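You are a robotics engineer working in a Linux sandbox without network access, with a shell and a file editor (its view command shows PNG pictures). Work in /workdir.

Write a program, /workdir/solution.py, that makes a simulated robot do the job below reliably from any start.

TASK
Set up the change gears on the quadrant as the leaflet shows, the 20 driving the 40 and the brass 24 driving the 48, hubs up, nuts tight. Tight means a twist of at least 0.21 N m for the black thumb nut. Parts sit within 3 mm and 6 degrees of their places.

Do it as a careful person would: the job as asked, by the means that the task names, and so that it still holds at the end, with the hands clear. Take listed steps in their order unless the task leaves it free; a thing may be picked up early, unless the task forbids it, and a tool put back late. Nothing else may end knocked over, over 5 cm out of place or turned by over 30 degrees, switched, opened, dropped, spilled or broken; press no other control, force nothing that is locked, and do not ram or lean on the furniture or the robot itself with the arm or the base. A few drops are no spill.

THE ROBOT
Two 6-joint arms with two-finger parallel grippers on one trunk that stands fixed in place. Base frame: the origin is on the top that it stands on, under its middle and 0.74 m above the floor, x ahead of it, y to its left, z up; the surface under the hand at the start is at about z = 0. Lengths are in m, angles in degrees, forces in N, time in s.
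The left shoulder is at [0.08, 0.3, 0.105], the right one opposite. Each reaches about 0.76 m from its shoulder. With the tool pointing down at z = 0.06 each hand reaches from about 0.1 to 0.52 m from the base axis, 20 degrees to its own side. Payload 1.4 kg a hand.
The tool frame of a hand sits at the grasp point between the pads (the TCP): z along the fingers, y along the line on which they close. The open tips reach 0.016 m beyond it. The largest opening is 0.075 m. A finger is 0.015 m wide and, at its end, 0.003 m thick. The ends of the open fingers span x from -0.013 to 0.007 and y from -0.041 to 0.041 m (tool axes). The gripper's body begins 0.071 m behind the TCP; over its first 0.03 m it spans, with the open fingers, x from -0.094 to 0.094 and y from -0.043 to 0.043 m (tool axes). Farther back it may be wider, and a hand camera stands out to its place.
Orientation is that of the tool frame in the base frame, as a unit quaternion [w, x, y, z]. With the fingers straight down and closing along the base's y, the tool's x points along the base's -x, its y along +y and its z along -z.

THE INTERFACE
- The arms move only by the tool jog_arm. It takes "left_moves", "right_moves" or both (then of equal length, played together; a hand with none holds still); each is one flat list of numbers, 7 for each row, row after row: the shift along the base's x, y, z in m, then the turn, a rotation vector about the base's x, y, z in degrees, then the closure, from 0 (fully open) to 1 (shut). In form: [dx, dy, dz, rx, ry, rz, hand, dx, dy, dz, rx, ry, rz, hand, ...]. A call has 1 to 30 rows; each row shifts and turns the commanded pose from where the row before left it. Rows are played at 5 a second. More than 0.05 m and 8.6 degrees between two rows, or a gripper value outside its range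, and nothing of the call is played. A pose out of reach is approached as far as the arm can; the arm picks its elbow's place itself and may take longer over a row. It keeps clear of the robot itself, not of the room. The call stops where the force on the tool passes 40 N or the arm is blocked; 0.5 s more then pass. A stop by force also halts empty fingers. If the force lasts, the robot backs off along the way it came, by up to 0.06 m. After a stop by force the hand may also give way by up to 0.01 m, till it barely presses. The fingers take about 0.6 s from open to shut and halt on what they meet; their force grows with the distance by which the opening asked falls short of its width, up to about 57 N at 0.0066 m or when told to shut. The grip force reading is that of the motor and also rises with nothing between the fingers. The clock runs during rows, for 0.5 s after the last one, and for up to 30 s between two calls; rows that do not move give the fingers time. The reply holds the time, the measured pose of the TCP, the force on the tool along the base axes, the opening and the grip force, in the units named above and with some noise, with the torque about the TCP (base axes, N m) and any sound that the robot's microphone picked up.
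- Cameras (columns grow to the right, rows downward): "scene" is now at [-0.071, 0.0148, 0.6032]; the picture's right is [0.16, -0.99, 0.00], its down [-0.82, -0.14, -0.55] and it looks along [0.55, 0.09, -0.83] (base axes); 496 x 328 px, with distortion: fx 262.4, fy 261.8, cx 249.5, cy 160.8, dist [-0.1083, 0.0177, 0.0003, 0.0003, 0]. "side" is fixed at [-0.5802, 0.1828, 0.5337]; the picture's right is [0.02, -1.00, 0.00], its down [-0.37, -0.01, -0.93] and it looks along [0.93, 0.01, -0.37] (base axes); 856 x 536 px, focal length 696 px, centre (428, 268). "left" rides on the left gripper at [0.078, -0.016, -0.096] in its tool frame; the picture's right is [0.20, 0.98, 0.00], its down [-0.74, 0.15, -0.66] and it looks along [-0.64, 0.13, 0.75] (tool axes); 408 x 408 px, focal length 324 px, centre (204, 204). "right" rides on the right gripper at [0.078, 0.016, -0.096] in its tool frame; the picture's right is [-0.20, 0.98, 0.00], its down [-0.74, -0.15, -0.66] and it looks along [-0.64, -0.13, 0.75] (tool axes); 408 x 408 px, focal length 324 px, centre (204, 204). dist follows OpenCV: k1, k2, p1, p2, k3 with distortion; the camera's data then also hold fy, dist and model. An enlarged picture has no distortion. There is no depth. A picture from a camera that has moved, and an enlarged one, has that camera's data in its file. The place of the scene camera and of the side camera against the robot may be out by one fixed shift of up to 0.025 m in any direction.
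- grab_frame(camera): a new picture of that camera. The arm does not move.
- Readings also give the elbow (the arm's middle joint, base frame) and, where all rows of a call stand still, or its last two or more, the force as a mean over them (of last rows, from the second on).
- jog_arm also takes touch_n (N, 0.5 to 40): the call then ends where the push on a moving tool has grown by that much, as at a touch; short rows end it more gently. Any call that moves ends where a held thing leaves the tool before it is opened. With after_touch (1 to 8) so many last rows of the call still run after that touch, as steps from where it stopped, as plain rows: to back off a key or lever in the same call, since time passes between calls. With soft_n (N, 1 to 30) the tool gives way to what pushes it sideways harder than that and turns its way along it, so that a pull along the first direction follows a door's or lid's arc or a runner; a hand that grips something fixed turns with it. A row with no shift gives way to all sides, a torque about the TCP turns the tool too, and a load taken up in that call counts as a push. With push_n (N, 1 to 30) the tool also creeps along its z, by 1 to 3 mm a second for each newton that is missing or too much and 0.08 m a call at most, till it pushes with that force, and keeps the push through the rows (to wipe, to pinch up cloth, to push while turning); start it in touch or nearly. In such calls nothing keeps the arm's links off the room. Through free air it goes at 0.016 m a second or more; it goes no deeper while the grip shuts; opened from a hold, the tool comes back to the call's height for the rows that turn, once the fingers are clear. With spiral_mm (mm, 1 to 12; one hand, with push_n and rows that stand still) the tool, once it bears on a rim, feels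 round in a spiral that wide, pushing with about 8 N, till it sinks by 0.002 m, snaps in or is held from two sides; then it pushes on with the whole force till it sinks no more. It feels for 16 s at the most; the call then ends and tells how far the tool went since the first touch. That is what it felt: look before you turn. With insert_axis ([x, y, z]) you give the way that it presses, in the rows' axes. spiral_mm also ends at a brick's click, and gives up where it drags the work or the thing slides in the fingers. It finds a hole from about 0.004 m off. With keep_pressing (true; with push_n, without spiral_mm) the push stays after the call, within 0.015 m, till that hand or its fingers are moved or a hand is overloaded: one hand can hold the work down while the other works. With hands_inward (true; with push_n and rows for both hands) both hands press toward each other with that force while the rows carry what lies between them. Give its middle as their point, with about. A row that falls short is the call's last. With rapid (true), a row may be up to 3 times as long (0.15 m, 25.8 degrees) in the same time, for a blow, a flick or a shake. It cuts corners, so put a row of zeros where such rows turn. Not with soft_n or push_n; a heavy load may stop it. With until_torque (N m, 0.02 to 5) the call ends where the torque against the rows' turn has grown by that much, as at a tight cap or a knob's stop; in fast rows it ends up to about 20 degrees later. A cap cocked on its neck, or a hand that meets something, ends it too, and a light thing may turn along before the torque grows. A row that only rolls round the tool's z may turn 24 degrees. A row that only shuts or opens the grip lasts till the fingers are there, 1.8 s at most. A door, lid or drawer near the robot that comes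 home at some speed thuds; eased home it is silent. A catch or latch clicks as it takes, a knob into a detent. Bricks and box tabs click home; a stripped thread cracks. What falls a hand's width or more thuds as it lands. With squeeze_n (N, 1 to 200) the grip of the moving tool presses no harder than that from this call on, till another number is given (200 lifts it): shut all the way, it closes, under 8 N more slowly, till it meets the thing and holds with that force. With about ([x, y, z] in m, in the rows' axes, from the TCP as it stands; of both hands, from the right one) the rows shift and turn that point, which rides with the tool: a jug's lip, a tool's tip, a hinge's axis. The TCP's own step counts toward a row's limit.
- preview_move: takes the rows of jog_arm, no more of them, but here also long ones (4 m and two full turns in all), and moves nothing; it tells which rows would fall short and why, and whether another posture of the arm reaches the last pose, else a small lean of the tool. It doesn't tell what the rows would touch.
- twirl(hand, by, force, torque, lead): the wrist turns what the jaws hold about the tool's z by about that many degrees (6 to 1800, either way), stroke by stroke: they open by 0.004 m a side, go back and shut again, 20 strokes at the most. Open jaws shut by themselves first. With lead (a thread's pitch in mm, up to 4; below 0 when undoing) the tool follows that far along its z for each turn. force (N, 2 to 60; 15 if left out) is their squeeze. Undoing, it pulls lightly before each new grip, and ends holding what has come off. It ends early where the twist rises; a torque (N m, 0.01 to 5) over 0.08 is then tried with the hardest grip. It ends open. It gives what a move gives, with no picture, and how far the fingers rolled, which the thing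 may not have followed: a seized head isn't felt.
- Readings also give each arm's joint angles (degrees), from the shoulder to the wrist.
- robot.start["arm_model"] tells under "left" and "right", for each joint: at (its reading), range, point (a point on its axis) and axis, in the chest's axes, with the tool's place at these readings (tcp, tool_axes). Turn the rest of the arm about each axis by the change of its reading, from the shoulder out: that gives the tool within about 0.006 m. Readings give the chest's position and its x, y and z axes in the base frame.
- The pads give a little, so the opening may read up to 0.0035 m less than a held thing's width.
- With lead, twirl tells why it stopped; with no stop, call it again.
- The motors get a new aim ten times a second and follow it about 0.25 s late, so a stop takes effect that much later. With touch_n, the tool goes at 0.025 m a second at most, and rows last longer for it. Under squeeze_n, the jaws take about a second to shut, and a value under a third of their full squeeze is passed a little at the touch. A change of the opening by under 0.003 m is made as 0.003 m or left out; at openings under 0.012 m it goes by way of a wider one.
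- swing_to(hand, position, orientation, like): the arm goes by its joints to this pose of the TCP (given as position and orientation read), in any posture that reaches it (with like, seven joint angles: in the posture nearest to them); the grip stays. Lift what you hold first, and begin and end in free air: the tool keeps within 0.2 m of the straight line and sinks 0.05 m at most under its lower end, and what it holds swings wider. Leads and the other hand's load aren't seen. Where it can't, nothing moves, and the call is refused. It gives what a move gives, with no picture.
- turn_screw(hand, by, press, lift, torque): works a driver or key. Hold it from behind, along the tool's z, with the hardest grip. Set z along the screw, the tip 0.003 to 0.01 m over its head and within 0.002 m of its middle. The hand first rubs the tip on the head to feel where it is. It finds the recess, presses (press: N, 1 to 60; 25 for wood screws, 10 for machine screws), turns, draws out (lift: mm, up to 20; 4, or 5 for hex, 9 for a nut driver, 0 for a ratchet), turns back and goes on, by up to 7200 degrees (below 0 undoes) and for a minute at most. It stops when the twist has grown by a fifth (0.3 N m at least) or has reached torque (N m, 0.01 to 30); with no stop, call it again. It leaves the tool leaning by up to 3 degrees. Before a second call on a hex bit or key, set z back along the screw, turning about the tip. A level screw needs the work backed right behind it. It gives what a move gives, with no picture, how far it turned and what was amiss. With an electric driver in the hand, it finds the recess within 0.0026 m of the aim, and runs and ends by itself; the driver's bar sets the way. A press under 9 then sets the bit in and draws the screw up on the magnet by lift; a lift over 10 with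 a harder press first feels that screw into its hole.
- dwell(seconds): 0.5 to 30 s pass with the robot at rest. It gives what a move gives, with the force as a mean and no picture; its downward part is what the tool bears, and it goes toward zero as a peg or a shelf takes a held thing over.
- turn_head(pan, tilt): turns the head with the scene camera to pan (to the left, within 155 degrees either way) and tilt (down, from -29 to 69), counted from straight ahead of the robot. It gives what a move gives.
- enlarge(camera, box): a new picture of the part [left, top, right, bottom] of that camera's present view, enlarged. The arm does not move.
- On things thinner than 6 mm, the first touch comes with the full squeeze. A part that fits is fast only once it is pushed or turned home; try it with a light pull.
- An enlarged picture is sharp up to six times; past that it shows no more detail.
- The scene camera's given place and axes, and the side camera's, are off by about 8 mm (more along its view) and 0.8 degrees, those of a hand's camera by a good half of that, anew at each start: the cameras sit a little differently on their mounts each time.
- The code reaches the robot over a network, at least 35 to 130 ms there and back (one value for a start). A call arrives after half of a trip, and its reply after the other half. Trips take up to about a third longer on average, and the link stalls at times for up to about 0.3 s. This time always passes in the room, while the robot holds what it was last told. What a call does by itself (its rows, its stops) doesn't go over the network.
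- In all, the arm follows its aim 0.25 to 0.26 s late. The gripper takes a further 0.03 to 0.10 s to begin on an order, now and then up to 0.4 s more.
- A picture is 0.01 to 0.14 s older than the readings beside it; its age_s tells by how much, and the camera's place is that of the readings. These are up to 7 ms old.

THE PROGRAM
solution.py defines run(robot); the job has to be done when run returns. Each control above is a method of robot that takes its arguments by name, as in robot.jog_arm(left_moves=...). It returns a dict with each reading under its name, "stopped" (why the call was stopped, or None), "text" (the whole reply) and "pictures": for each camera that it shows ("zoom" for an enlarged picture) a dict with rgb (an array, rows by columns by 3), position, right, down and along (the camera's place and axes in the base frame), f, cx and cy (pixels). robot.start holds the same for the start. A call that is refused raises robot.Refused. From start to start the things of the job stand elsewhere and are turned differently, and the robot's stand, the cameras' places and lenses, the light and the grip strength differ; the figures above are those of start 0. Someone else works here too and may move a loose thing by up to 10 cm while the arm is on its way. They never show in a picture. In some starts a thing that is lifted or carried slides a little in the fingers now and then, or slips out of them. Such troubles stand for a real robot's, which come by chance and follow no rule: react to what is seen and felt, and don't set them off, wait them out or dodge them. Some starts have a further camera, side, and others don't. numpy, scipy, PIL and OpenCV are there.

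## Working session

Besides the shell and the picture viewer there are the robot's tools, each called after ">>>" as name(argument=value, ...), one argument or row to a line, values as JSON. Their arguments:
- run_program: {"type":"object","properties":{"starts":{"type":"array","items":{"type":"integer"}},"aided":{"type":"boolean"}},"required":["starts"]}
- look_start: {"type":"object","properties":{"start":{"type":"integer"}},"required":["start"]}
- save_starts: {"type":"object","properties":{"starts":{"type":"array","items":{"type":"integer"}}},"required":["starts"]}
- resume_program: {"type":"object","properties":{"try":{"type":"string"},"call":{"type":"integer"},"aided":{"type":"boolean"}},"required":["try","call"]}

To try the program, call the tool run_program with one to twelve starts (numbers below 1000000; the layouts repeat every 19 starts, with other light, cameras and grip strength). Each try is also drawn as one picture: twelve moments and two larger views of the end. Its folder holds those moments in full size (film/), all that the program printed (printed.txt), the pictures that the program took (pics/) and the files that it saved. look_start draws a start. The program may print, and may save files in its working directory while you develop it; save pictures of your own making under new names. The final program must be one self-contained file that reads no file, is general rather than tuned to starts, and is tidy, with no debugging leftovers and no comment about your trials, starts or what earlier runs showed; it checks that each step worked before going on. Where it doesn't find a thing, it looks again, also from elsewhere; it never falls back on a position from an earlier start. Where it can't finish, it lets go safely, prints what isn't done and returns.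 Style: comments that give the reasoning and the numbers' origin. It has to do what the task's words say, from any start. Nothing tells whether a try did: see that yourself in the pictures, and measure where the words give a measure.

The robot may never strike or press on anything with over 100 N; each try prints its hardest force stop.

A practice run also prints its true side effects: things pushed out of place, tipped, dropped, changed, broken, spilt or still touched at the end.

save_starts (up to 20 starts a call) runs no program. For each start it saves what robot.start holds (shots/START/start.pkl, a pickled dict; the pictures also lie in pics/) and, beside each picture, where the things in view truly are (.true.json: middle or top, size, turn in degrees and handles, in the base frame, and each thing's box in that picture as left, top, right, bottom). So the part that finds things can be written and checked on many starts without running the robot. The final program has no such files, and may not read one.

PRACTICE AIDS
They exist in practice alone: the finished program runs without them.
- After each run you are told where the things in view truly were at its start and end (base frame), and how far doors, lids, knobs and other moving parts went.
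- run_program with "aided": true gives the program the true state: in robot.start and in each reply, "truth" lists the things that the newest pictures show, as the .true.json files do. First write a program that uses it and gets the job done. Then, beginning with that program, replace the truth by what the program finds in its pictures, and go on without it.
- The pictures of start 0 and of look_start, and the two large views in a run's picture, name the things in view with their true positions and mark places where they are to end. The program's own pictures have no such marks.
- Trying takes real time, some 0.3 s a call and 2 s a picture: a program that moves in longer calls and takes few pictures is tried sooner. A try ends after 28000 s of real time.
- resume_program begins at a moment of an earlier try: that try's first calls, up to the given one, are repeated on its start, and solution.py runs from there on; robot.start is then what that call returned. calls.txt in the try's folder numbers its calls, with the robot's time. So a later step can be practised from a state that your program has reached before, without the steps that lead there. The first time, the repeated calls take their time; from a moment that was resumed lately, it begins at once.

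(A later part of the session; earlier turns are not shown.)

>>> run_program(
  starts=[210,211,212,214,216,217,219,220,222,223,225,227],
  aided=false,
)

```text
start 210: the program ran to its end; ended at 2279 s after 1079 calls; force stops 0; side effects: none; picture: runs/027_start210/film.png
truly, at the start (base frame, m): keyed bush middle [0.464, 0.361, 0.022], turned 36.0 degrees; gear washer middle [0.176, -0.021, 0.023], turned -155.0 degrees; keyed bush middle [0.592, 0.196, 0.022], turned -151.0 degrees; gear washer middle [0.132, -0.041, 0.023], turned -155.0 degrees; keyed bush middle [0.344, 0.297, 0.022], turned 163.0 degrees; gear washer middle [0.089, -0.062, 0.023], turned -155.0 degrees; twenty tooth gear middle [0.467, 0.547, 0.01], turned -133.0 degrees; forty tooth gear middle [0.497, 0.239, 0.01], turned -114.0 degrees; twenty-four tooth gear middle [0.432, 0.049, 0.01], turned 173.0 degrees; forty-eight tooth gear middle [0.281, -0.114, 0.01], turned -136.0 degrees; red gear spacer middle [0.365, -0.012, 0.01], turned 121.0 degrees; red gear spacer middle [0.074, 0.07, 0.01], turned -148.0 degrees; black thumb nut middle [0.021, -0.146, 0.009], turned 103.0 degrees; black thumb nut middle [0.16, -0.223, 0.009], turned -152.0 degrees; black thumb nut middle [0.417, 0.18, 0.009], turned -168.0 degrees; thirty-two tooth gear middle [0.651, 0.24, 0.01], turned -132.0 degrees
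truly, at the end (base frame, m): keyed bush middle [0.332, 0.128, 0.056], turned -146.0 degrees; gear washer middle [0.385, 0.158, 0.081], turned -65.0 degrees; keyed bush middle [0.293, 0.067, 0.056], turned 155.0 degrees; gear washer middle [0.333, 0.128, 0.081], turned -95.0 degrees; keyed bush middle [0.385, 0.158, 0.056], turned 142.0 degrees; gear washer middle [0.293, 0.066, 0.081], turned -124.0 degrees; twenty tooth gear middle [0.385, 0.158, 0.048], turned 142.0 degrees; forty tooth gear middle [0.332, 0.128, 0.048], turned -147.0 degrees; twenty-four tooth gear middle [0.332, 0.128, 0.068], turned -147.0 degrees; forty-eight tooth gear middle [0.293, 0.067, 0.068], turned 156.0 degrees; red gear spacer middle [0.293, 0.067, 0.048], turned 154.0 degrees; red gear spacer middle [0.385, 0.158, 0.068], turned 141.0 degrees; black thumb nut middle [0.293, 0.066, 0.093], turned -84.0 degrees; black thumb nut middle [0.332, 0.127, 0.093], turned 0.0 degrees; black thumb nut middle [0.385, 0.158, 0.093], turned -148.0 degrees; gear leaflet middle [0.541, -0.097, 0.133], turned -133.0 degrees
The change gears are set up and the nuts are tight.

start 211: the program ran to its end; ended at 2689 s after 1253 calls; force stops 0; side effects: none; picture: runs/027_start211/film.png
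truly, at the start (base frame, m): keyed bush middle [0.518, 0.07, 0.022], turned 59.0 degrees; gear washer middle [0.226, 0.031, 0.023], turned -146.0 degrees; keyed bush middle [0.279, 0.346, 0.022], turned -106.0 degrees; gear washer middle [0.186, 0.004, 0.023], turned -146.0 degrees; keyed bush middle [0.638, 0.286, 0.022], turned 131.0 degrees; gear washer middle [0.147, -0.023, 0.023], turned -146.0 degrees; twenty tooth gear middle [0.423, 0.552, 0.01], turned -47.0 degrees; forty tooth gear middle [0.722, 0.495, 0.01], turned 146.0 degrees; twenty-four tooth gear middle [0.545, 0.218, 0.01], turned -79.0 degrees; forty-eight tooth gear middle [0.359, -0.038, 0.01], turned -126.0 degrees; red gear spacer middle [0.317, -0.278, 0.01], turned -42.0 degrees; red gear spacer middle [0.127, -0.123, 0.01], turned 39.0 degrees; black thumb nut middle [0.302, 0.234, 0.009], turned 106.0 degrees; black thumb nut middle [0.222, 0.203, 0.009], turned -29.0 degrees; black thumb nut middle [0.221, -0.109, 0.009], turned -59.0 degrees; thirty-two tooth gear middle [0.721, 0.311, 0.01], turned -132.0 degrees
truly, at the end (base frame, m): keyed bush middle [0.456, 0.228, 0.056], turned 165.0 degrees; gear washer middle [0.455, 0.228, 0.081], turned -132.0 degrees; keyed bush middle [0.403, 0.198, 0.056], turned 164.0 degrees; gear washer middle [0.403, 0.198, 0.081], turned -10.0 degrees; keyed bush middle [0.363, 0.137, 0.056], turned 154.0 degrees; gear washer middle [0.363, 0.138, 0.081], turned -101.0 degrees; twenty tooth gear middle [0.456, 0.228, 0.048], turned 168.0 degrees; forty tooth gear middle [0.403, 0.198, 0.048], turned 164.0 degrees; twenty-four tooth gear middle [0.403, 0.198, 0.068], turned 167.0 degrees; forty-eight tooth gear middle [0.363, 0.137, 0.068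], turned 155.0 degrees; red gear spacer middle [0.456, 0.228, 0.068], turned 168.0 degrees; red gear spacer middle [0.363, 0.138, 0.048], turned 153.0 degrees; black thumb nut middle [0.455, 0.228, 0.093], turned 140.0 degrees; black thumb nut middle [0.403, 0.198, 0.093], turned 44.0 degrees; black thumb nut middle [0.364, 0.137, 0.093], turned 52.0 degrees; peg strip middle [0.186, 0.005, 0.012], turned -146.0 degrees
Trouble: the left arm stopped in row 24 (left hand): the arm was blocked (hand on something outside); the commanded pose is now the measured one
Trouble: row 1 steps farther than a row can; nothing moved
Trouble: the right arm stopped in row 7 (right hand): the held thing left the tool; the commanded pose is now the measured one
The change gears are set up and the nuts are tight.

start 212: the program ran to its end; ended at 2410 s after 1181 calls; force stops 0; side effects: none; picture: runs/027_start212/film.png
truly, at the start (base frame, m): keyed bush middle [0.473, 0.496, 0.022], turned 160.0 degrees; gear washer middle [0.317, 0.069, 0.023], turned -138.0 degrees; keyed bush middle [0.459, 0.358, 0.022], turned 55.0 degrees; gear washer middle [0.281, 0.037, 0.023], turned -138.0 degrees; keyed bush middle [0.617, 0.23, 0.022], turned -178.0 degrees; gear washer middle [0.246, 0.005, 0.023], turned -138.0 degrees; twenty tooth gear middle [0.28, 0.388, 0.01], turned 43.0 degrees; forty tooth gear middle [0.667, 0.462, 0.01], turned -76.0 degrees; twenty-four tooth gear middle [0.534, 0.16, 0.01], turned 7.0 degrees; forty-eight tooth gear middle [0.345, -0.055, 0.01], turned -129.0 degrees; red gear spacer middle [0.278, 0.168, 0.01], turned -67.0 degrees; red gear spacer middle [0.253, -0.248, 0.01], turned -137.0 degrees; black thumb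 nut middle [0.332, 0.271, 0.009], turned -129.0 degrees; black thumb nut middle [0.082, -0.042, 0.009], turned 137.0 degrees; black thumb nut middle [0.151, 0.17, 0.009], turned 10.0 degrees; peg strip middle [0.281, 0.037, 0.012], turned -138.0 degrees
truly, at the end (base frame, m): keyed bush middle [0.364, 0.137, 0.056], turned 137.0 degrees; gear washer middle [0.456, 0.229, 0.081], turned -34.0 degrees; keyed bush middle [0.456, 0.228, 0.056], turned 154.0 degrees; gear washer middle [0.404, 0.198, 0.081], turned -93.0 degrees; keyed bush middle [0.403, 0.198, 0.056], turned 162.0 degrees; gear washer middle [0.363, 0.138, 0.081], turned -109.0 degrees; twenty tooth gear middle [0.456, 0.228, 0.048], turned 155.0 degrees; forty tooth gear middle [0.403, 0.198, 0.048], turned 161.0 degrees; twenty-four tooth gear middle [0.403, 0.198, 0.068], turned 162.0 degrees; forty-eight tooth gear middle [0.364, 0.137, 0.068], turned 136.0 degrees; red gear spacer middle [0.364, 0.137, 0.048], turned 137.0 degrees; red gear spacer middle [0.456, 0.229, 0.068], turned 155.0 degrees; black thumb nut middle [0.455, 0.228, 0.093], turned -72.0 degrees; black thumb nut middle [0.364, 0.137, 0.093], turned 135.0 degrees; black thumb nut middle [0.403, 0.198, 0.093], turned 67.0 degrees; peg strip middle [0.281, 0.037, 0.012], turned -138.0 degrees
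The change gears are set up and the nuts are tight.

start 214: the program ran to its end; ended at 2522 s after 1247 calls; force stops 0; side effects: none; picture: runs/027_start214/film.png
truly, at the start (base frame, m): keyed bush middle [0.574, 0.496, 0.022], turned -69.0 degrees; gear washer middle [0.204, 0.03, 0.023], turned -118.0 degrees; keyed bush middle [0.429, 0.379, 0.022], turned -16.0 degrees; gear washer middle [0.182, -0.012, 0.023], turned -118.0 degrees; keyed bush middle [0.532, 0.167, 0.022], turned 120.0 degrees; gear washer middle [0.16, -0.055, 0.023], turned -118.0 degrees; twenty tooth gear middle [0.215, 0.13, 0.01], turned 52.0 degrees; forty tooth gear middle [0.585, 0.333, 0.01], turned 49.0 degrees; twenty-four tooth gear middle [0.489, 0.06, 0.01], turned -74.0 degrees; forty-eight tooth gear middle [0.378, -0.028, 0.01], turned 148.0 degrees; red gear spacer middle [0.221, -0.168, 0.01], turned 136.0 degrees; red gear spacer middle [0.298, -0.139, 0.01], turned -92.0 degrees; black thumb nut middle [0.553, 0.24, 0.009], turned 39.0 degrees; black thumb nut middle [0.324, 0.093, 0.009], turned 29.0 degrees; black thumb nut middle [0.225, 0.299, 0.009], turned -164.0 degrees; peg strip middle [0.182, -0.012, 0.012], turned -118.0 degrees
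truly, at the end (base frame, m): keyed bush middle [0.364, 0.137, 0.056], turned 153.0 degrees; gear washer middle [0.455, 0.228, 0.081], turned -58.0 degrees; keyed bush middle [0.403, 0.198, 0.056], turned -179.0 degrees; gear washer middle [0.403, 0.198, 0.081], turned 2.0 degrees; keyed bush middle [0.455, 0.228, 0.056], turned 172.0 degrees; gear washer middle [0.364, 0.138, 0.081], turned -72.0 degrees; twenty tooth gear middle [0.456, 0.228, 0.048], turned 171.0 degrees; forty tooth gear middle [0.403, 0.198, 0.048], turned 180.0 degrees; twenty-four tooth gear middle [0.403, 0.198, 0.068], turned -179.0 degrees; forty-eight tooth gear middle [0.364, 0.137, 0.068], turned 156.0 degrees; red gear spacer middle [0.455, 0.228, 0.068], turned 172.0 degrees; red gear spacer middle [0.364, 0.137, 0.048], turned 152.0 degrees; black thumb nut middle [0.403, 0.198, 0.093], turned 122.0 degrees; black thumb nut middle [0.455, 0.228, 0.093], turned -140.0 degrees; black thumb nut middle [0.364, 0.137, 0.093], turned -128.0 degrees; peg strip middle [0.18, -0.013, 0.012], turned -118.0 degrees
Trouble: the 40-tooth gear sticks on stud B
Trouble: row 1 steps farther than a row can; nothing moved
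Trouble: the nut is not where it was
The change gears are set up and the nuts are tight.

start 216: the program ran to its end; ended at 2570 s after 1276 calls; force stops 0; side effects: none; picture: runs/027_start216/film.png
truly, at the start (base frame, m): keyed bush middle [0.552, 0.3, 0.022], turned 102.0 degrees; gear washer middle [0.22, 0.095, 0.023], turned -116.0 degrees; keyed bush middle [0.377, 0.324, 0.022], turned -86.0 degrees; gear washer middle [0.199, 0.051, 0.023], turned -116.0 degrees; keyed bush middle [0.456, 0.36, 0.022], turned 82.0 degrees; gear washer middle [0.178, 0.008, 0.023], turned -116.0 degrees; twenty tooth gear middle [0.49, 0.108, 0.01], turned -84.0 degrees; forty tooth gear middle [0.583, 0.409, 0.01], turned -37.0 degrees; twenty-four tooth gear middle [0.359, 0.49, 0.01], turned 125.0 degrees; forty-eight tooth gear middle [0.376, -0.026, 0.01], turned -119.0 degrees; red gear spacer middle [0.295, 0.031, 0.01], turned 46.0 degrees; red gear spacer middle [0.154, -0.1, 0.01], turned -146.0 degrees; black thumb nut middle [0.291, 0.251, 0.009], turned 17.0 degrees; black thumb nut middle [0.197, -0.261, 0.009], turned -94.0 degrees; black thumb nut middle [0.283, -0.18, 0.009], turned -77.0 degrees; peg strip middle [0.199, 0.051, 0.012], turned -116.0 degrees
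truly, at the end (base frame, m): keyed bush middle [0.364, 0.137, 0.056], turned 139.0 degrees; gear washer middle [0.456, 0.229, 0.081], turned -55.0 degrees; keyed bush middle [0.455, 0.228, 0.056], turned -174.0 degrees; gear washer middle [0.403, 0.198, 0.081], turned -11.0 degrees; keyed bush middle [0.403, 0.198, 0.056], turned 165.0 degrees; gear washer middle [0.364, 0.138, 0.081], turned -71.0 degrees; twenty tooth gear middle [0.455, 0.228, 0.048], turned -173.0 degrees; forty tooth gear middle [0.403, 0.198, 0.048], turned 163.0 degrees; twenty-four tooth gear middle [0.403, 0.198, 0.068], turned 165.0 degrees; forty-eight tooth gear middle [0.364, 0.137, 0.068], turned 142.0 degrees; red gear spacer middle [0.364, 0.137, 0.048], turned 143.0 degrees; red gear spacer middle [0.455, 0.228, 0.068], turned -175.0 degrees; black thumb nut middle [0.455, 0.228, 0.093], turned 82.0 degrees; black thumb nut middle [0.364, 0.137, 0.093], turned 67.0 degrees; black thumb nut middle [0.403, 0.198, 0.093], turned 40.0 degrees; peg strip middle [0.199, 0.052, 0.012], turned -116.0 degrees
Trouble: the left arm stopped in row 11 (left hand): the held thing left the tool; the commanded pose is now the measured one
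Trouble: the right arm stopped in row 16 (right hand): the held thing left the tool; the commanded pose is now the measured one
Trouble: the nut needs the other hand
The change gears are set up and the nuts are tight.

start 217: the program ran to its end; ended at 2238 s after 1090 calls; force stops 0; side effects: none; picture: runs/027_start217/film.png
truly, at the start (base frame, m): keyed bush middle [0.352, 0.537, 0.022], turned -125.0 degrees; gear washer middle [0.313, -0.059, 0.023], turned -163.0 degrees; keyed bush middle [0.462, 0.319, 0.022], turned -95.0 degrees; gear washer middle [0.268, -0.074, 0.023], turned -163.0 degrees; keyed bush middle [0.652, 0.481, 0.022], turned -92.0 degrees; gear washer middle [0.222, -0.088, 0.023], turned -163.0 degrees; twenty tooth gear middle [0.693, 0.424, 0.01], turned 30.0 degrees; forty tooth gear middle [0.328, 0.419, 0.01], turned 17.0 degrees; twenty-four tooth gear middle [0.554, 0.224, 0.01], turned 59.0 degrees; forty-eight tooth gear middle [0.391, 0.035, 0.01], turned 31.0 degrees; red gear spacer middle [0.127, -0.088, 0.01], turned -163.0 degrees; red gear spacer middle [0.333, -0.145, 0.01], turned 83.0 degrees; black thumb nut middle [0.223, 0.134, 0.009], turned -126.0 degrees; black thumb nut middle [0.165, 0.163, 0.009], turned -171.0 degrees; black thumb nut middle [0.108, -0.154, 0.009], turned -148.0 degrees; peg strip middle [0.268, -0.074, 0.012], turned -163.0 degrees
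truly, at the end (base frame, m): keyed bush middle [0.403, 0.198, 0.056], turned 165.0 degrees; keyed bush middle [0.456, 0.228, 0.056], turned -174.0 degrees; gear washer middle [0.403, 0.198, 0.081], turned -88.0 degrees; keyed bush middle [0.363, 0.137, 0.056], turned 151.0 degrees; gear washer middle [0.363, 0.137, 0.081], turned -118.0 degrees; twenty tooth gear middle [0.456, 0.229, 0.048], turned -175.0 degrees; forty tooth gear middle [0.403, 0.198, 0.048], turned 164.0 degrees; twenty-four tooth gear middle [0.403, 0.198, 0.068], turned 164.0 degrees; forty-eight tooth gear middle [0.363, 0.137, 0.068], turned 150.0 degrees; red gear spacer middle [0.456, 0.229, 0.068], turned -174.0 degrees; red gear spacer middle [0.363, 0.137, 0.048], turned 150.0 degrees; black thumb nut middle [0.455, 0.228, 0.093], turned -48.0 degrees; black thumb nut middle [0.403, 0.198, 0.093], turned -85.0 degrees; black thumb nut middle [0.364, 0.137, 0.093], turned -21.0 degrees; peg strip middle [0.266, -0.074, 0.012], turned -163.0 degrees; gear leaflet middle [0.598, -0.035, 0.133], turned -137.0 degrees
The change gears are set up and the nuts are tight.

start 219: the program ran to its end; ended at 3620 s after 1392 calls; force stops 0; side effects: none; picture: runs/027_start219/film.png
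truly, at the start (base frame, m): keyed bush middle [0.54, 0.357, 0.022], turned -145.0 degrees; gear washer middle [0.289, -0.026, 0.023], turned -148.0 degrees; keyed bush middle [0.333, 0.297, 0.022], turned -54.0 degrees; gear washer middle [0.248, -0.051, 0.023], turned -148.0 degrees; keyed bush middle [0.626, 0.245, 0.022], turned 66.0 degrees; gear washer middle [0.208, -0.077, 0.023], turned -148.0 degrees; twenty tooth gear middle [0.275, 0.396, 0.01], turned -99.0 degrees; forty tooth gear middle [0.697, 0.443, 0.01], turned 5.0 degrees; twenty-four tooth gear middle [0.411, 0.437, 0.01], turned -133.0 degrees; forty-eight tooth gear middle [0.456, 0.055, 0.01], turned -56.0 degrees; red gear spacer middle [0.289, -0.216, 0.01], turned -13.0 degrees; red gear spacer middle [0.376, -0.086, 0.01], turned -40.0 degrees; black thumb nut middle [0.228, 0.044, 0.009], turned 96.0 degrees; black thumb nut middle [0.104, -0.152, 0.009], turned 165.0 degrees; black thumb nut middle [0.136, -0.056, 0.009], turned 140.0 degrees; peg strip middle [0.248, -0.051, 0.012], turned -148.0 degrees
truly, at the end (base frame, m): keyed bush middle [0.403, 0.198, 0.056], turned 159.0 degrees; gear washer middle [0.289, -0.026, 0.023], turned -148.0 degrees; keyed bush middle [0.455, 0.228, 0.056], turned -176.0 degrees; gear washer middle [0.248, -0.051, 0.023], turned -148.0 degrees; keyed bush middle [0.364, 0.137, 0.056], turned -143.0 degrees; gear washer middle [0.208, -0.077, 0.023], turned -148.0 degrees; twenty tooth gear middle [0.455, 0.229, 0.048], turned -177.0 degrees; forty tooth gear middle [0.487, 0.188, 0.036], turned 114.0 degrees; twenty-four tooth gear middle [0.411, 0.437, 0.01], turned -133.0 degrees; forty-eight tooth gear middle [0.456, 0.055, 0.01],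 turned -56.0 degrees; red gear spacer middle [0.289, -0.216, 0.01], turned -13.0 degrees; red gear spacer middle [0.364, 0.137, 0.048], turned -141.0 degrees; black thumb nut middle [0.228, 0.044, 0.009], turned 96.0 degrees; black thumb nut middle [0.104, -0.152, 0.009], turned 165.0 degrees; black thumb nut middle [0.136, -0.056, 0.009], turned 140.0 degrees; peg strip middle [0.248, -0.051, 0.012], turned -148.0 degrees
Trouble: the left arm stopped in row 8 (left hand): the held thing left the tool; the commanded pose is now the measured one
Trouble: the left arm stopped in row 16 (left hand): the held thing left the tool; the commanded pose is now the measured one
Trouble: the 40-tooth gear is not on stud B
Trouble: neither hand can get at the 40-tooth gear
Trouble: neither hand can get at the 40-tooth gear
Trouble: no 40-tooth gear was found
Trouble: no 40-tooth gear was found
Trouble: no 40-tooth gear was found
Stopped: all attempts at one step failed
Not done: 40-tooth gear on stud B, spacer on stud A, 24-tooth gear on stud B, 48-tooth gear on stud C, washer on stud A, washer on stud B, washer on stud C, nut on stud A, nut on stud B, nut on stud C

start 220: the program ran to its end; ended at 438 s after 243 calls; force stops 0; side effects: none; picture: runs/027_start220/film.png
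truly, at the start (base frame, m): keyed bush middle [0.641, 0.401, 0.022], turned 117.0 degrees; gear washer middle [0.195, 0.056, 0.023], turned -149.0 degrees; keyed bush middle [0.198, 0.235, 0.022], turned -21.0 degrees; gear washer middle [0.154, 0.031, 0.023], turned -149.0 degrees; keyed bush middle [0.313, 0.255, 0.022], turned -40.0 degrees; gear washer middle [0.113, 0.006, 0.023], turned -149.0 degrees; twenty tooth gear middle [0.54, 0.299, 0.01], turned 34.0 degrees; forty tooth gear middle [0.492, 0.103, 0.01], turned -150.0 degrees; twenty-four tooth gear middle [0.495, 0.376, 0.01], turned 42.0 degrees; forty-eight tooth gear middle [0.313, -0.274, 0.01], turned 99.0 degrees; red gear spacer middle [0.45, -0.003, 0.01], turned -126.0 degrees; red gear spacer middle [0.304, 0.072, 0.01], turned -135.0 degrees; black thumb nut middle [0.218, -0.181, 0.009], turned -63.0 degrees; black thumb nut middle [0.311, 0.401, 0.009], turned -96.0 degrees; black thumb nut middle [0.356, 0.028, 0.009], turned 147.0 degrees; gear leaflet middle [0.643, -0.004, 0.133], turned -135.0 degrees
truly, at the end (base frame, m): keyed bush middle [0.641, 0.401, 0.022], turned 117.0 degrees; gear washer middle [0.195, 0.056, 0.023], turned -149.0 degrees; keyed bush middle [0.198, 0.235, 0.022], turned -21.0 degrees; gear washer middle [0.154, 0.031, 0.023], turned -149.0 degrees; keyed bush middle [0.455, 0.228, 0.056], turned -164.0 degrees; gear washer middle [0.113, 0.006, 0.023], turned -149.0 degrees; twenty tooth gear middle [0.54, 0.299, 0.01], turned 34.0 degrees; forty tooth gear middle [0.492, 0.103, 0.01], turned -150.0 degrees; twenty-four tooth gear middle [0.495, 0.376, 0.01], turned 42.0 degrees; forty-eight tooth gear middle [0.313, -0.274, 0.01], turned 99.0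 degrees; red gear spacer middle [0.45, -0.003, 0.01], turned -126.0 degrees; red gear spacer middle [0.304, 0.072, 0.01], turned -135.0 degrees; black thumb nut middle [0.218, -0.181, 0.009], turned -63.0 degrees; black thumb nut middle [0.311, 0.401, 0.009], turned -96.0 degrees; black thumb nut middle [0.356, 0.028, 0.009], turned 147.0 degrees; gear leaflet middle [0.643, -0.004, 0.133], turned -135.0 degrees
Trouble: row 1 steps farther than a row can; nothing moved
Trouble: row 1 steps farther than a row can; nothing moved
Trouble: row 1 steps farther than a row can; nothing moved
Trouble: row 1 steps farther than a row can; nothing moved
Trouble: row 1 steps farther than a row can; nothing moved
Trouble: row 1 steps farther than a row can; nothing moved
Trouble: row 1 steps farther than a row can; nothing moved
Trouble: row 1 steps farther than a row can; nothing moved
Trouble: row 1 steps farther than a row can; nothing moved
Trouble: row 1 steps farther than a row can; nothing moved
Trouble: row 1 steps farther than a row can; nothing moved
Trouble: row 1 steps farther than a row can; nothing moved
Trouble: row 1 steps farther than a row can; nothing moved
Trouble: row 1 steps farther than a row can; nothing moved
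Trouble: row 1 steps farther than a row can; nothing moved
Stopped: all attempts at one step failed
Not done: bush on stud B, bush on stud C, 20-tooth gear on stud A, spacer on stud C, 40-tooth gear on stud B, spacer on stud A, 24-tooth gear on stud B, 48-tooth gear on stud C, washer on stud A, washer on stud B, washer on stud C, nut on stud A, nut on stud B, nut on stud C

start 222: the program ran to its end; ended at 2294 s after 1142 calls; force stops 0; side effects: none; picture: runs/027_start222/film.png
truly, at the start (base frame, m): keyed bush middle [0.54, 0.21, 0.022], turned 60.0 degrees; gear washer middle [0.205, 0.097, 0.023], turned -131.0 degrees; keyed bush middle [0.281, 0.418, 0.022], turned 167.0 degrees; gear washer middle [0.173, 0.061, 0.023], turned -131.0 degrees; keyed bush middle [0.474, 0.471, 0.022], turned 90.0 degrees; gear washer middle [0.141, 0.025, 0.023], turned -131.0 degrees; twenty tooth gear middle [0.525, 0.118, 0.01], turned 162.0 degrees; forty tooth gear middle [0.692, 0.437, 0.01], turned 107.0 degrees; twenty-four tooth gear middle [0.486, 0.325, 0.01], turned -173.0 degrees; forty-eight tooth gear middle [0.414, 0.027, 0.01], turned -170.0 degrees; red gear spacer middle [0.185, -0.042, 0.01], turned -151.0 degrees; red gear spacer middle [0.273, -0.131, 0.01], turned 104.0 degrees; black thumb nut middle [0.375, -0.172, 0.009], turned -141.0 degrees; black thumb nut middle [0.332, -0.056, 0.009], turned 108.0 degrees; black thumb nut middle [0.243, 0.274, 0.009], turned -100.0 degrees; gear leaflet middle [0.642, -0.004, 0.133], turned -135.0 degrees
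truly, at the end (base frame, m): keyed bush middle [0.455, 0.228, 0.056], turned 160.0 degrees; gear washer middle [0.455, 0.229, 0.081], turned -57.0 degrees; keyed bush middle [0.403, 0.198, 0.056], turned 150.0 degrees; gear washer middle [0.404, 0.198, 0.081], turned -41.0 degrees; keyed bush middle [0.364, 0.137, 0.056], turned 140.0 degrees; gear washer middle [0.364, 0.138, 0.081], turned -87.0 degrees; twenty tooth gear middle [0.455, 0.228, 0.048], turned 160.0 degrees; forty tooth gear middle [0.403, 0.198, 0.048], turned 150.0 degrees; twenty-four tooth gear middle [0.403, 0.198, 0.068], turned 151.0 degrees; forty-eight tooth gear middle [0.364, 0.138, 0.068], turned 141.0 degrees; red gear spacer middle [0.364, 0.137, 0.048], turned 140.0 degrees; red gear spacer middle [0.455, 0.228, 0.068], turned 161.0 degrees; black thumb nut middle [0.364, 0.137, 0.093], turned -7.0 degrees; black thumb nut middle [0.403, 0.198, 0.093], turned -146.0 degrees; black thumb nut middle [0.455, 0.228, 0.093], turned -43.0 degrees; peg strip middle [0.173, 0.061, 0.012], turned -131.0 degrees
The change gears are set up and the nuts are tight.

start 223: the program ran to its end; ended at 2183 s after 1052 calls; force stops 0; side effects: none; picture: runs/027_start223/film.png
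truly, at the start (base frame, m): keyed bush middle [0.619, 0.342, 0.022], turned -138.0 degrees; gear washer middle [0.252, 0.009, 0.023], turned -138.0 degrees; keyed bush middle [0.349, 0.519, 0.022], turned 77.0 degrees; gear washer middle [0.217, -0.023, 0.023], turned -138.0 degrees; keyed bush middle [0.553, 0.353, 0.022], turned -142.0 degrees; gear washer middle [0.181, -0.055, 0.023], turned -138.0 degrees; twenty tooth gear middle [0.716, 0.473, 0.01], turned -163.0 degrees; forty tooth gear middle [0.575, 0.466, 0.01], turned 168.0 degrees; twenty-four tooth gear middle [0.56, 0.178, 0.01], turned 156.0 degrees; forty-eight tooth gear middle [0.258, 0.251, 0.01], turned 31.0 degrees; red gear spacer middle [0.34, 0.083, 0.01], turned -24.0 degrees; red gear spacer middle [0.418, -0.029, 0.01], turned 28.0 degrees; black thumb nut middle [0.493, 0.056, 0.009], turned 58.0 degrees; black thumb nut middle [0.346, 0.368, 0.009], turned -152.0 degrees; black thumb nut middle [0.203, 0.169, 0.009], turned -156.0 degrees; peg strip middle [0.217, -0.023, 0.012], turned -138.0 degrees
truly, at the end (base frame, m): keyed bush middle [0.403, 0.198, 0.056], turned -180.0 degrees; gear washer middle [0.456, 0.229, 0.081], turned -48.0 degrees; keyed bush middle [0.364, 0.137, 0.056], turned -114.0 degrees; gear washer middle [0.404, 0.198, 0.081], turned -18.0 degrees; keyed bush middle [0.456, 0.228, 0.056], turned -173.0 degrees; gear washer middle [0.364, 0.137, 0.081], turned -93.0 degrees; twenty tooth gear middle [0.456, 0.229, 0.048], turned -174.0 degrees; forty tooth gear middle [0.404, 0.198, 0.048], turned -178.0 degrees; twenty-four tooth gear middle [0.404, 0.198, 0.068], turned 180.0 degrees; forty-eight tooth gear middle [0.364, 0.137, 0.068], turned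 -113.0 degrees; red gear spacer middle [0.364, 0.138, 0.048], turned -115.0 degrees; red gear spacer middle [0.456, 0.228, 0.068], turned -173.0 degrees; black thumb nut middle [0.455, 0.228, 0.093], turned 143.0 degrees; black thumb nut middle [0.403, 0.198, 0.093], turned -112.0 degrees; black thumb nut middle [0.364, 0.137, 0.093], turned -77.0 degrees; peg strip middle [0.216, -0.023, 0.012], turned -138.0 degrees
Trouble: the bush is not where it was
Trouble: the fingers did not get hold of the 24-tooth gear
The change gears are set up and the nuts are tight.

start 225: the program ran to its end; ended at 2569 s after 1226 calls; force stops 0; side effects: none; picture: runs/027_start225/film.png
truly, at the start (base frame, m): keyed bush middle [0.629, 0.195, 0.022], turned -61.0 degrees; gear washer middle [0.234, 0.05, 0.023], turned -137.0 degrees; keyed bush middle [0.366, 0.489, 0.022], turned -18.0 degrees; gear washer middle [0.199, 0.017, 0.023], turned -137.0 degrees; keyed bush middle [0.308, 0.242, 0.022], turned 162.0 degrees; gear washer middle [0.164, -0.015, 0.023], turned -137.0 degrees; twenty tooth gear middle [0.435, 0.338, 0.01], turned 10.0 degrees; forty tooth gear middle [0.636, 0.459, 0.01], turned -169.0 degrees; twenty-four tooth gear middle [0.525, 0.234, 0.01], turned 64.0 degrees; forty-eight tooth gear middle [0.482, 0.099, 0.01], turned 99.0 degrees; red gear spacer middle [0.217, -0.166, 0.01], turned 91.0 degrees; red gear spacer middle [0.275, 0.129, 0.01], turned -49.0 degrees; black thumb nut middle [0.346, 0.018, 0.009], turned -10.0 degrees; black thumb nut middle [0.304, 0.085, 0.009], turned 127.0 degrees; black thumb nut middle [0.336, -0.221, 0.009], turned -21.0 degrees; thirty-two tooth gear middle [0.721, 0.311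, 0.01], turned -132.0 degrees
truly, at the end (base frame, m): keyed bush middle [0.403, 0.198, 0.056], turned 88.0 degrees; gear washer middle [0.455, 0.229, 0.081], turned -46.0 degrees; keyed bush middle [0.364, 0.137, 0.056], turned 151.0 degrees; gear washer middle [0.403, 0.198, 0.081], turned -17.0 degrees; keyed bush middle [0.456, 0.228, 0.056], turned 169.0 degrees; gear washer middle [0.364, 0.138, 0.081], turned -93.0 degrees; twenty tooth gear middle [0.456, 0.228, 0.048], turned 170.0 degrees; forty tooth gear middle [0.403, 0.198, 0.048], turned 91.0 degrees; twenty-four tooth gear middle [0.403, 0.198, 0.068], turned 89.0 degrees; forty-eight tooth gear middle [0.364, 0.137, 0.068], turned 150.0 degrees; red gear spacer middle [0.455, 0.228, 0.068], turned 169.0 degrees; red gear spacer middle [0.364, 0.137, 0.048], turned 148.0 degrees; black thumb nut middle [0.403, 0.198, 0.093], turned 89.0 degrees; black thumb nut middle [0.455, 0.228, 0.093], turned -20.0 degrees; black thumb nut middle [0.364, 0.137, 0.093], turned 115.0 degrees; peg strip middle [0.197, 0.018, 0.012], turned -137.0 degrees
Trouble: the bush is not seen in the hand
The change gears are set up and the nuts are tight.

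start 227: the program ran to its end; ended at 2582 s after 1238 calls; force stops 0; side effects: none; picture: runs/027_start227/film.png
truly, at the start (base frame, m): keyed bush middle [0.407, 0.308, 0.022], turned -105.0 degrees; gear washer middle [0.183, 0.078, 0.023], turned -126.0 degrees; keyed bush middle [0.454, 0.256, 0.022], turned -64.0 degrees; gear washer middle [0.155, 0.039, 0.023], turned -126.0 degrees; keyed bush middle [0.485, 0.601, 0.022], turned -48.0 degrees; gear washer middle [0.127, 0.0, 0.023], turned -126.0 degrees; twenty tooth gear middle [0.422, 0.498, 0.01], turned -44.0 degrees; forty tooth gear middle [0.534, 0.42, 0.01], turned 66.0 degrees; twenty-four tooth gear middle [0.27, 0.345, 0.01], turned 144.0 degrees; forty-eight tooth gear middle [0.339, 0.019, 0.01], turned 52.0 degrees; red gear spacer middle [0.134, 0.141, 0.01], turned -37.0 degrees; red gear spacer middle [0.25, -0.077, 0.01], turned -24.0 degrees; black thumb nut middle [0.467, 0.199, 0.009], turned -30.0 degrees; black thumb nut middle [0.118, 0.225, 0.009], turned 167.0 degrees; black thumb nut middle [0.253, -0.291, 0.009], turned -174.0 degrees; thirty-two tooth gear middle [0.651, 0.311, 0.01], turned -132.0 degrees
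truly, at the end (base frame, m): keyed bush middle [0.332, 0.198, 0.056], turned 158.0 degrees; gear washer middle [0.384, 0.229, 0.081], turned -66.0 degrees; keyed bush middle [0.385, 0.228, 0.056], turned -177.0 degrees; gear washer middle [0.333, 0.198, 0.081], turned -6.0 degrees; keyed bush middle [0.293, 0.137, 0.056], turned -153.0 degrees; gear washer middle [0.293, 0.138, 0.081], turned -82.0 degrees; twenty tooth gear middle [0.385, 0.228, 0.048], turned -178.0 degrees; forty tooth gear middle [0.332, 0.198, 0.048], turned 156.0 degrees; twenty-four tooth gear middle [0.332, 0.199, 0.068], turned 156.0 degrees; forty-eight tooth gear middle [0.293, 0.138, 0.068], turned -154.0 degrees; red gear spacer middle [0.293, 0.138, 0.048], turned -153.0 degrees; red gear spacer middle [0.385, 0.228, 0.068], turned -178.0 degrees; black thumb nut middle [0.385, 0.228, 0.093], turned 31.0 degrees; black thumb nut middle [0.332, 0.198, 0.093], turned -88.0 degrees; black thumb nut middle [0.293, 0.137, 0.093], turned 166.0 degrees; gear leaflet middle [0.515, -0.062, 0.133], turned -137.0 degrees
Trouble: the left arm stopped in row 15 (left hand): the held thing left the tool; the commanded pose is now the measured one
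The change gears are set up and the nuts are tight.
```

```bash
cd /workdir; ls; ls runs | tail -30; wc -l src/*.py
```

```text
__pycache__
ba.py
best.py
ctx.sh
dbg.py
ed.py
exp1.py
exp10.py
exp11.py
exp2.py
exp3.py
exp4.py
exp5.py
exp6.py
exp7.py
exp8.py
exp9.py
exp_base.py
f1.py
fake.py
fit0.py
fk.sh
k1.py
k2.py
kin0.py
lay.py
lg.sh
lib.py
mk.sh
mont.py
my
p1.py
p2.py
pics
q1.py
q2.py
rs.sh
runs
shots
solution.py
src
st.py
start0
t1.py
t10.py
t11.py
t12.py
t13.py
t14.py
t15.py
t16.py
t17.py
t18.py
t19.py
t2.py
t20.py
t21.py
t22.py
t23.py
t24.py
t25.py
t26.py
t27.py
t28.py
t29.py
t3.py
t30.py
t31.py
t32.py
t33.py
t34.py
t35.py
t36.py
t37.py
t4.py
t5.py
t6.py
t7.py
t8.py
t9.py
024_start181
024_start183
024_start184
024_start189
025_start172
025_start178
025_start179
025_start180
025_start181
025_start184
025_start185
025_start189
026_start190
026_start193
026_start196
026_start199
026_start202
026_start205
027_start210
027_start211
027_start212
027_start214
027_start216
027_start217
027_start219
027_start220
027_start222
027_start223
027_start225
027_start227
   132 src/a_geom.py
   231 src/b_shapes.py
   281 src/c_vision.py
   216 src/d_survey.py
   244 src/e_arm.py
   219 src/f_bench.py
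   424 src/g_hands.py
   506 src/h_job.py
  2253 total
```

```bash
cd /workdir; cat src/e_arm.py
```

```text
# ---------------------------------------------------------------------------
# The arms
# ---------------------------------------------------------------------------

FULL_OPENING = 75.0
# Friction leaves each joint about this far behind its command, as measured in small steps.
SLACK = np.radians([0.2, 0.35, 0.2, 0.2, 0.2, 0.25])
# Doubt about the six joint zeros, the place of the arm's base, and the camera's seat on the hand.
ERROR_SIGMA = np.r_[np.full(6, 1.5 * DEG), 15, 15, 3, 3.5, 3.5, 4.5, np.full(3, 0.4 * DEG)]

# Balls (x, y, z, radius) that fill the hand, in the tool's frame; a finger's y is from its face.
FINGER_BALLS = np.array([(x, y, z, radius) for xs, y, z, radius in [
    ((3.5, -4), 1.3, 10.2, 2.3), ((3, -5, -12), 2.2, 3, 3), ((2, -8, -18), 3, -6, 4), ((1, -12, -25), 4, -17, 5.5),
    ((-1, -18, -36), 7, -31, 8.5), ((-4, -25, -48), 10, -46, 12), ((-8, -40, -72), 12, -60, 16)] for x in xs])
BODY_BALLS = np.array([(x, y, -80, 22) for x in (-74, -44, -14) for y in (-24, 0, 24)]
                      + [(-44, 0, z, 32) for z in (-115, -145, -175)] + [(25, 0, -100, 14), (55, 0, -100, 14)])


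class Arm:
    """One arm. Its postures q are the joint angles as read, which errors turns into true poses."""

    def __init__(self, robot, side):
        self.robot, self.side = robot, side
        sign = 1 if side == "left" else -1
        self.origin = np.array([60.0, 300.0 * sign, 105.1])
        axes = np.array([[0.2028 * sign, 0.9792, 0], [-0.7386, 0.1527 * sign, -0.6566], [-0.6429, 0.1335 * sign, 0.7542]])
        self.given_mount = pose(Rotation.from_matrix(axes.T).as_matrix(), (78.1, -16.4 * sign, -97))
        self.errors = self.expected_errors = np.zeros(15)
        self.calibrated = False
        self.trim = np.eye(4)  # takes out what errors leave over, near where the camera last measured it
        self.sights = []  # (posture or None for the own fingers, known pose, its pose before the camera, weight)
        self.lag = np.zeros(6)  # where in its slack each joint stands
        self.closure, self.held = 0.0, None  # held is a Thing in the tool's frame
        self.width = 0.0  # the opening with which the fingers took hold of it
        self.read(robot.start)

    def read(self, reply):
        w, x, y, z = reply[self.side + "_orientation"]
        place = 1000 * np.array(reply[self.side + "_position"]) - self.origin
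        self.q = joints(pose(Rotation.from_quat([x, y, z, w]).as_matrix(), place))
        self.opening = 1000 * reply[self.side + "_opening"]
        self.reply = reply

    # -- the model ----------------------------------------------------------

    def tool(self, q=None, errors=None):
        q, errors = self.q if q is None else q, self.errors if errors is None else errors
        return self.trim @ moved(links(q + errors[:6])[3], self.origin + errors[6:9])

    def mount(self, errors=None):
        errors = self.errors if errors is None else errors
        return moved(self.given_mount, errors[9:12], errors[12:])

    def posture(self, T):
        return joints(moved(inv(self.trim) @ T, -self.origin - self.errors[6:9])) - self.errors[:6]

    def true_up(self, view, found, true):
        """Corrects the arm's idea of itself, and the view, so that what was found lies where it truly is."""
        self.trim, view.T = true @ inv(found) @ self.trim, true @ inv(found) @ view.T

    def heading(self, place):
        return np.arctan2(place[1] - self.origin[1], place[0] - self.origin[0])

    def grips(self):
        """Whether the fingers still hold what they took. A gear's hub is only 3 mm wider than a washer."""
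        return abs(self.opening - self.width) < 2

    def in_hand(self, T=None):
        """The held thing in the world."""
        return Thing(self.held.shape, (self.tool() if T is None else T) @ self.held.T, self.held.turned)

    def balls(self, q, opening, held=None):
        """Balls that fill the arm, its hand and what it holds."""
        elbow, end, wrist, T = links(q + self.errors[:6])
        hand = [BODY_BALLS, [(*apply(self.mount(), (0, 0, -12)), 19)]]
        hand += [(FINGER_BALLS + (0, opening / 2, 0, 0)) * (1, side, 1, 1) for side in (-1, 1)]
        if held:
            hand += [np.insert(apply(held.T, circle(held.shape.radius - 4, 4)[::5, :3]), 3, 4, axis=1)]
        hand = np.vstack(hand)
        arm = [(*apply(wrist, (-45, 0, 0)), 36), (*end, 45), (*(2 * end + elbow) / 3, 45),
               (*(end + 2 * elbow) / 3, 50), (*elbow, 55), (*elbow * 0.6, 42)]
        balls = np.vstack([np.c_[apply(T, hand[:, :3]), hand[:, 3]], arm])
        return np.c_[apply(self.trim, balls[:, :3] + self.origin + self.errors[6:9]), balls[:, 3]]

    def learn(self, known, view, fit, own=False):
        """Fits errors to all sights so far. known is the true pose of what fit found in view."""
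        turn = np.kron(np.eye(2), view.T[:3, :3].T)
        # Play in the gears adds about 0.4 mm and 0.1 degrees that no fixed error explains.
        doubt = turn @ fit.covariance @ turn.T + np.diag(np.repeat([0.2 if own else 0.4, 0.1 * DEG], 3) ** 2)
        self.sights.append((None if own else self.q, known, inv(view.T) @ fit.T, np.linalg.cholesky(np.linalg.inv(doubt)).T))

        def misses(x):
            rows = [x - self.expected_errors / ERROR_SIGMA]
            for q, T, seen, weight in self.sights:
                camera = self.mount(x * ERROR_SIGMA)
                miss = weight @ offset(seen, inv(camera if q is None else self.tool(q, x * ERROR_SIGMA) @ camera) @ T)
                rows.append(miss / (1 + miss @ miss / 25) ** 0.4)  # a wrong sight counts for little
            return np.concatenate(rows)

        self.errors = least_squares(misses, self.errors / ERROR_SIGMA, method="lm").x * ERROR_SIGMA

    # -- seeing -------------------------------------------------------------

    def finger_hulls(self):
        return [np.array(finger(FINGER_BACK + FINGER_FRONT + FINGER_ROOT, side, self.opening)) for side in (-1, 1)]

    def look(self, points=None):
        """A view from the hand with the fingers covered, enlarged to the points if there are any."""
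        T = self.tool() @ self.mount()
        if points is None:
            picture = self.robot.grab_frame(camera=self.side)["pictures"][self.side]
        else:
            picture = zoom_in(self.robot, self.side, View(self.robot.start["pictures"][self.side], T), points)
        view = View(picture, T)
        view.cover([apply(self.tool(), hull) for hull in self.finger_hulls()])
        return view

    def study_fingers(self):
        """Finds the camera's seat on the hand from the outline of the fingers."""
        view = View(self.robot.grab_frame(camera=self.side)["pictures"][self.side], self.mount())
        outline = [line(*finger(FINGER_BACK[::-1] + FINGER_FRONT, side, self.opening)) for side in (-1, 1)]
        sigma = np.array([6, 6, 6, 0.005, 0.005, 0.005])
        fit = locate(view, [Thing(Shape("fingers", marks=outline), np.eye(4), True)], np.eye(4), sigma)
        if fit.share > 0.3:
            self.learn(np.eye(4), view, fit, own=True)

    # -- moving -------------------------------------------------------------

    def moves(self, postures):
        """A row for each posture. Rows add up, so they are counted from where the arm is."""
        poses = [links(q)[3] for q in (self.q, *postures)]
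        rows = [np.r_[offset(A, B) * np.repeat([0.001, 1 / DEG], 3), self.closure] for A, B in zip(poses, poses[1:])]
        return {self.side + "_moves": np.concatenate(rows).tolist()}

    def guarded(self, over, T):
        """Whether the robot's guard against meeting itself would stop the tool on its way down from over to T."""
        postures = [*np.linspace(self.q, self.posture(over), 5)[1:], self.posture(T)]
        return "would meet" in self.robot.preview_move(**self.moves(postures))["text"]

    def play(self, postures, **options):
        self.read(self.robot.jog_arm(**self.moves(postures), **options))
        self.lag = np.clip(self.lag + postures[-1] - self.q, -SLACK, SLACK)
        if self.reply["stopped"]:
            self.lag[:] = 0
            if "until_torque" not in options:
                raise Trouble(f"the {self.side} arm {self.reply['stopped']}")

    def follow(self, postures, pace=30.0):
        """Goes through the postures, starting and ending gently, at up to pace mm a row."""
        path = np.array([self.q, *postures])
        # A radian of each joint counts as the lever with which it moves the hand.
        length = np.r_[0, np.cumsum(np.linalg.norm(np.diff(path, axis=0) * [750, 750, 520, 330, 280, 260], axis=1) + 1e-6)]
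        count = int(1.5 * length[-1] / pace) + 1
        t = np.linspace(0, 1, count + 1)[1:]
        steps = np.array([np.interp(length[-1] * t * t * (3 - 2 * t), length, angles) for angles in path.T]).T
        # A call takes 30 rows. The next begins with the last posture again, so that the lag gets a row of its own.
        for first in range(0, max(count - 1, 1), 29):
            self.play(steps[first:first + 30])

    def settle(self, T, within=0.6, tries=6):
        """Small steps until the tool is read at T. A joint that turns back first has its slack taken up."""
        for _ in range(tries):
            miss = offset(self.tool(), T)
            if np.linalg.norm(miss * [1, 1, 1, 50, 50, 50]) < within:
                break
            step = self.posture(T) - self.q
            worth = np.abs(step) > 0.15 * DEG
            self.follow([self.q + 0.8 * step + 0.5 * worth * (np.sign(step) * SLACK - self.lag)])

    def line_to(self, *corners, pace=10.0):
        """Takes the tool along straight lines through the poses."""
        postures = []
        for start, end in zip((self.tool(), *corners), corners):
            way = offset(start, end)
            count = int(np.linalg.norm(way * [1, 1, 1, 100, 100, 100]) / 8) + 1
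            postures += [self.posture(moved(start, *np.split(way * (k + 1) / count, 2))) for k in range(count)]
        self.follow(postures, pace)

    def press_down(self, depth):
        """Goes down by depth, or until it is held up. Returns how much of the way is left."""
        # The shoulder's slack has to be taken up first; past that the arm pushes with about 0.4 N a mm.
        slack = 2 * SLACK[1] * apart(self.tool()[:3, 3], self.origin)
        goal, behind = self.tool()[2, 3] - depth, 0.0
        while behind < slack + 6 and (left := self.tool()[2, 3] - goal) > 0.5:
            step = min(left + 1.5, 5)
            self.line_to(moved(self.tool(), -step * UP), pace=4)
            behind += step - (left - self.tool()[2, 3] + goal)
        if behind > slack:  # takes the push off again
            self.line_to(moved(self.tool(), (behind - slack) * UP), pace=4)
        return self.tool()[2, 3] - goal

    def turn_about(self, point, angle):
        self.line_to(upright(point, angle) @ inv(upright(point)) @ self.tool(), pace=6)

    def wiggle(self, point, radius, angle):
        """Bears down a little, and takes the point twice round a small circle while turning to and fro."""
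        start, t = inv(upright(point)) @ self.tool(), np.linspace(0, 2 * np.pi, 25)[1:]
        swell = np.minimum(1, np.minimum(t, 2 * np.pi - t) / 0.6)
        shifts = np.c_[radius * np.cos(2 * t), radius * np.sin(2 * t), -4 + 0 * t] * swell[:, None]
        self.play([self.posture(upright(point + shift, angle * np.sin(a)) @ start) for shift, a in zip(shifts, t)])

    def twist(self):
        """The clockwise torque in N m that the motors put on what is held, their friction included."""
        return self.reply[self.side + "_wrist_torque"][2]

    def set_fingers(self, opening, **options):
        self.closure = float(np.clip(1 - opening / FULL_OPENING, 0, 1))
        self.play([self.q] * 3, **options)

    def shut_on(self, width, squeeze):
        """Returns whether the fingers met something that wide. The pads give, so it may read 3.5 mm less."""
        self.set_fingers(0, squeeze_n=squeeze)
        self.width = self.opening
        return width - 5 < self.opening < width + 4.5


def zoom_in(robot, camera, view, points):
    """An enlarged picture of the points. view gives the camera's lens and its present pose."""
    u = view.pixels(points)
    # Past six times an enlarged picture shows no more detail.
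    size = view.size * np.clip((np.ptp(u, axis=0) / view.size).max(), 1 / 6, 1)
    corner = np.clip((u.min(0) + u.max(0) - size) / 2, 0, view.size - size)
    return robot.enlarge(camera=camera, box=[int(v) for v in (*corner, *(corner + size))])["pictures"]["zoom"]


class Obstacles:
    """Things as solids that reach down to the table. Those that end below floor are taken to be 12 mm lower."""

    def __init__(self, things, floor=-np.inf):
        solids = [(inv(T), size) for thing in things for T, *size in thing.solids()]
        self.frames, self.sizes = (np.array(column, float) for column in zip(*solids))
        self.sizes[(self.frames[:, 2, 2] > 0.99) & (self.sizes[:, 4] - self.frames[:, 2, 3] < floor), 4] -= 12

    def gaps(self, balls):
        """For each solid, its distance from the nearest ball."""
        p = balls[:, :3] @ self.frames[:, :3, :3].transpose(0, 2, 1) + self.frames[:, None, :3, 3]
        side = np.abs(p[..., :2]) - self.sizes[:, None, :2]
        beside = np.linalg.norm(np.maximum(side, 0), axis=2) + np.minimum(side.max(2), 0) - self.sizes[:, None, 2]
        above = p[..., 2] - self.sizes[:, None, 4]
        gap = np.hypot(np.maximum(beside, 0), np.maximum(above, 0)) + np.minimum(np.maximum(beside, above), 0)
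        return (gap - balls[:, 3]).min(1)

    def top_at(self, place):
        return next((z for z in range(150) if self.gaps(np.array([[*place[:2], z, 0]])).min() >= 0), np.inf)
```

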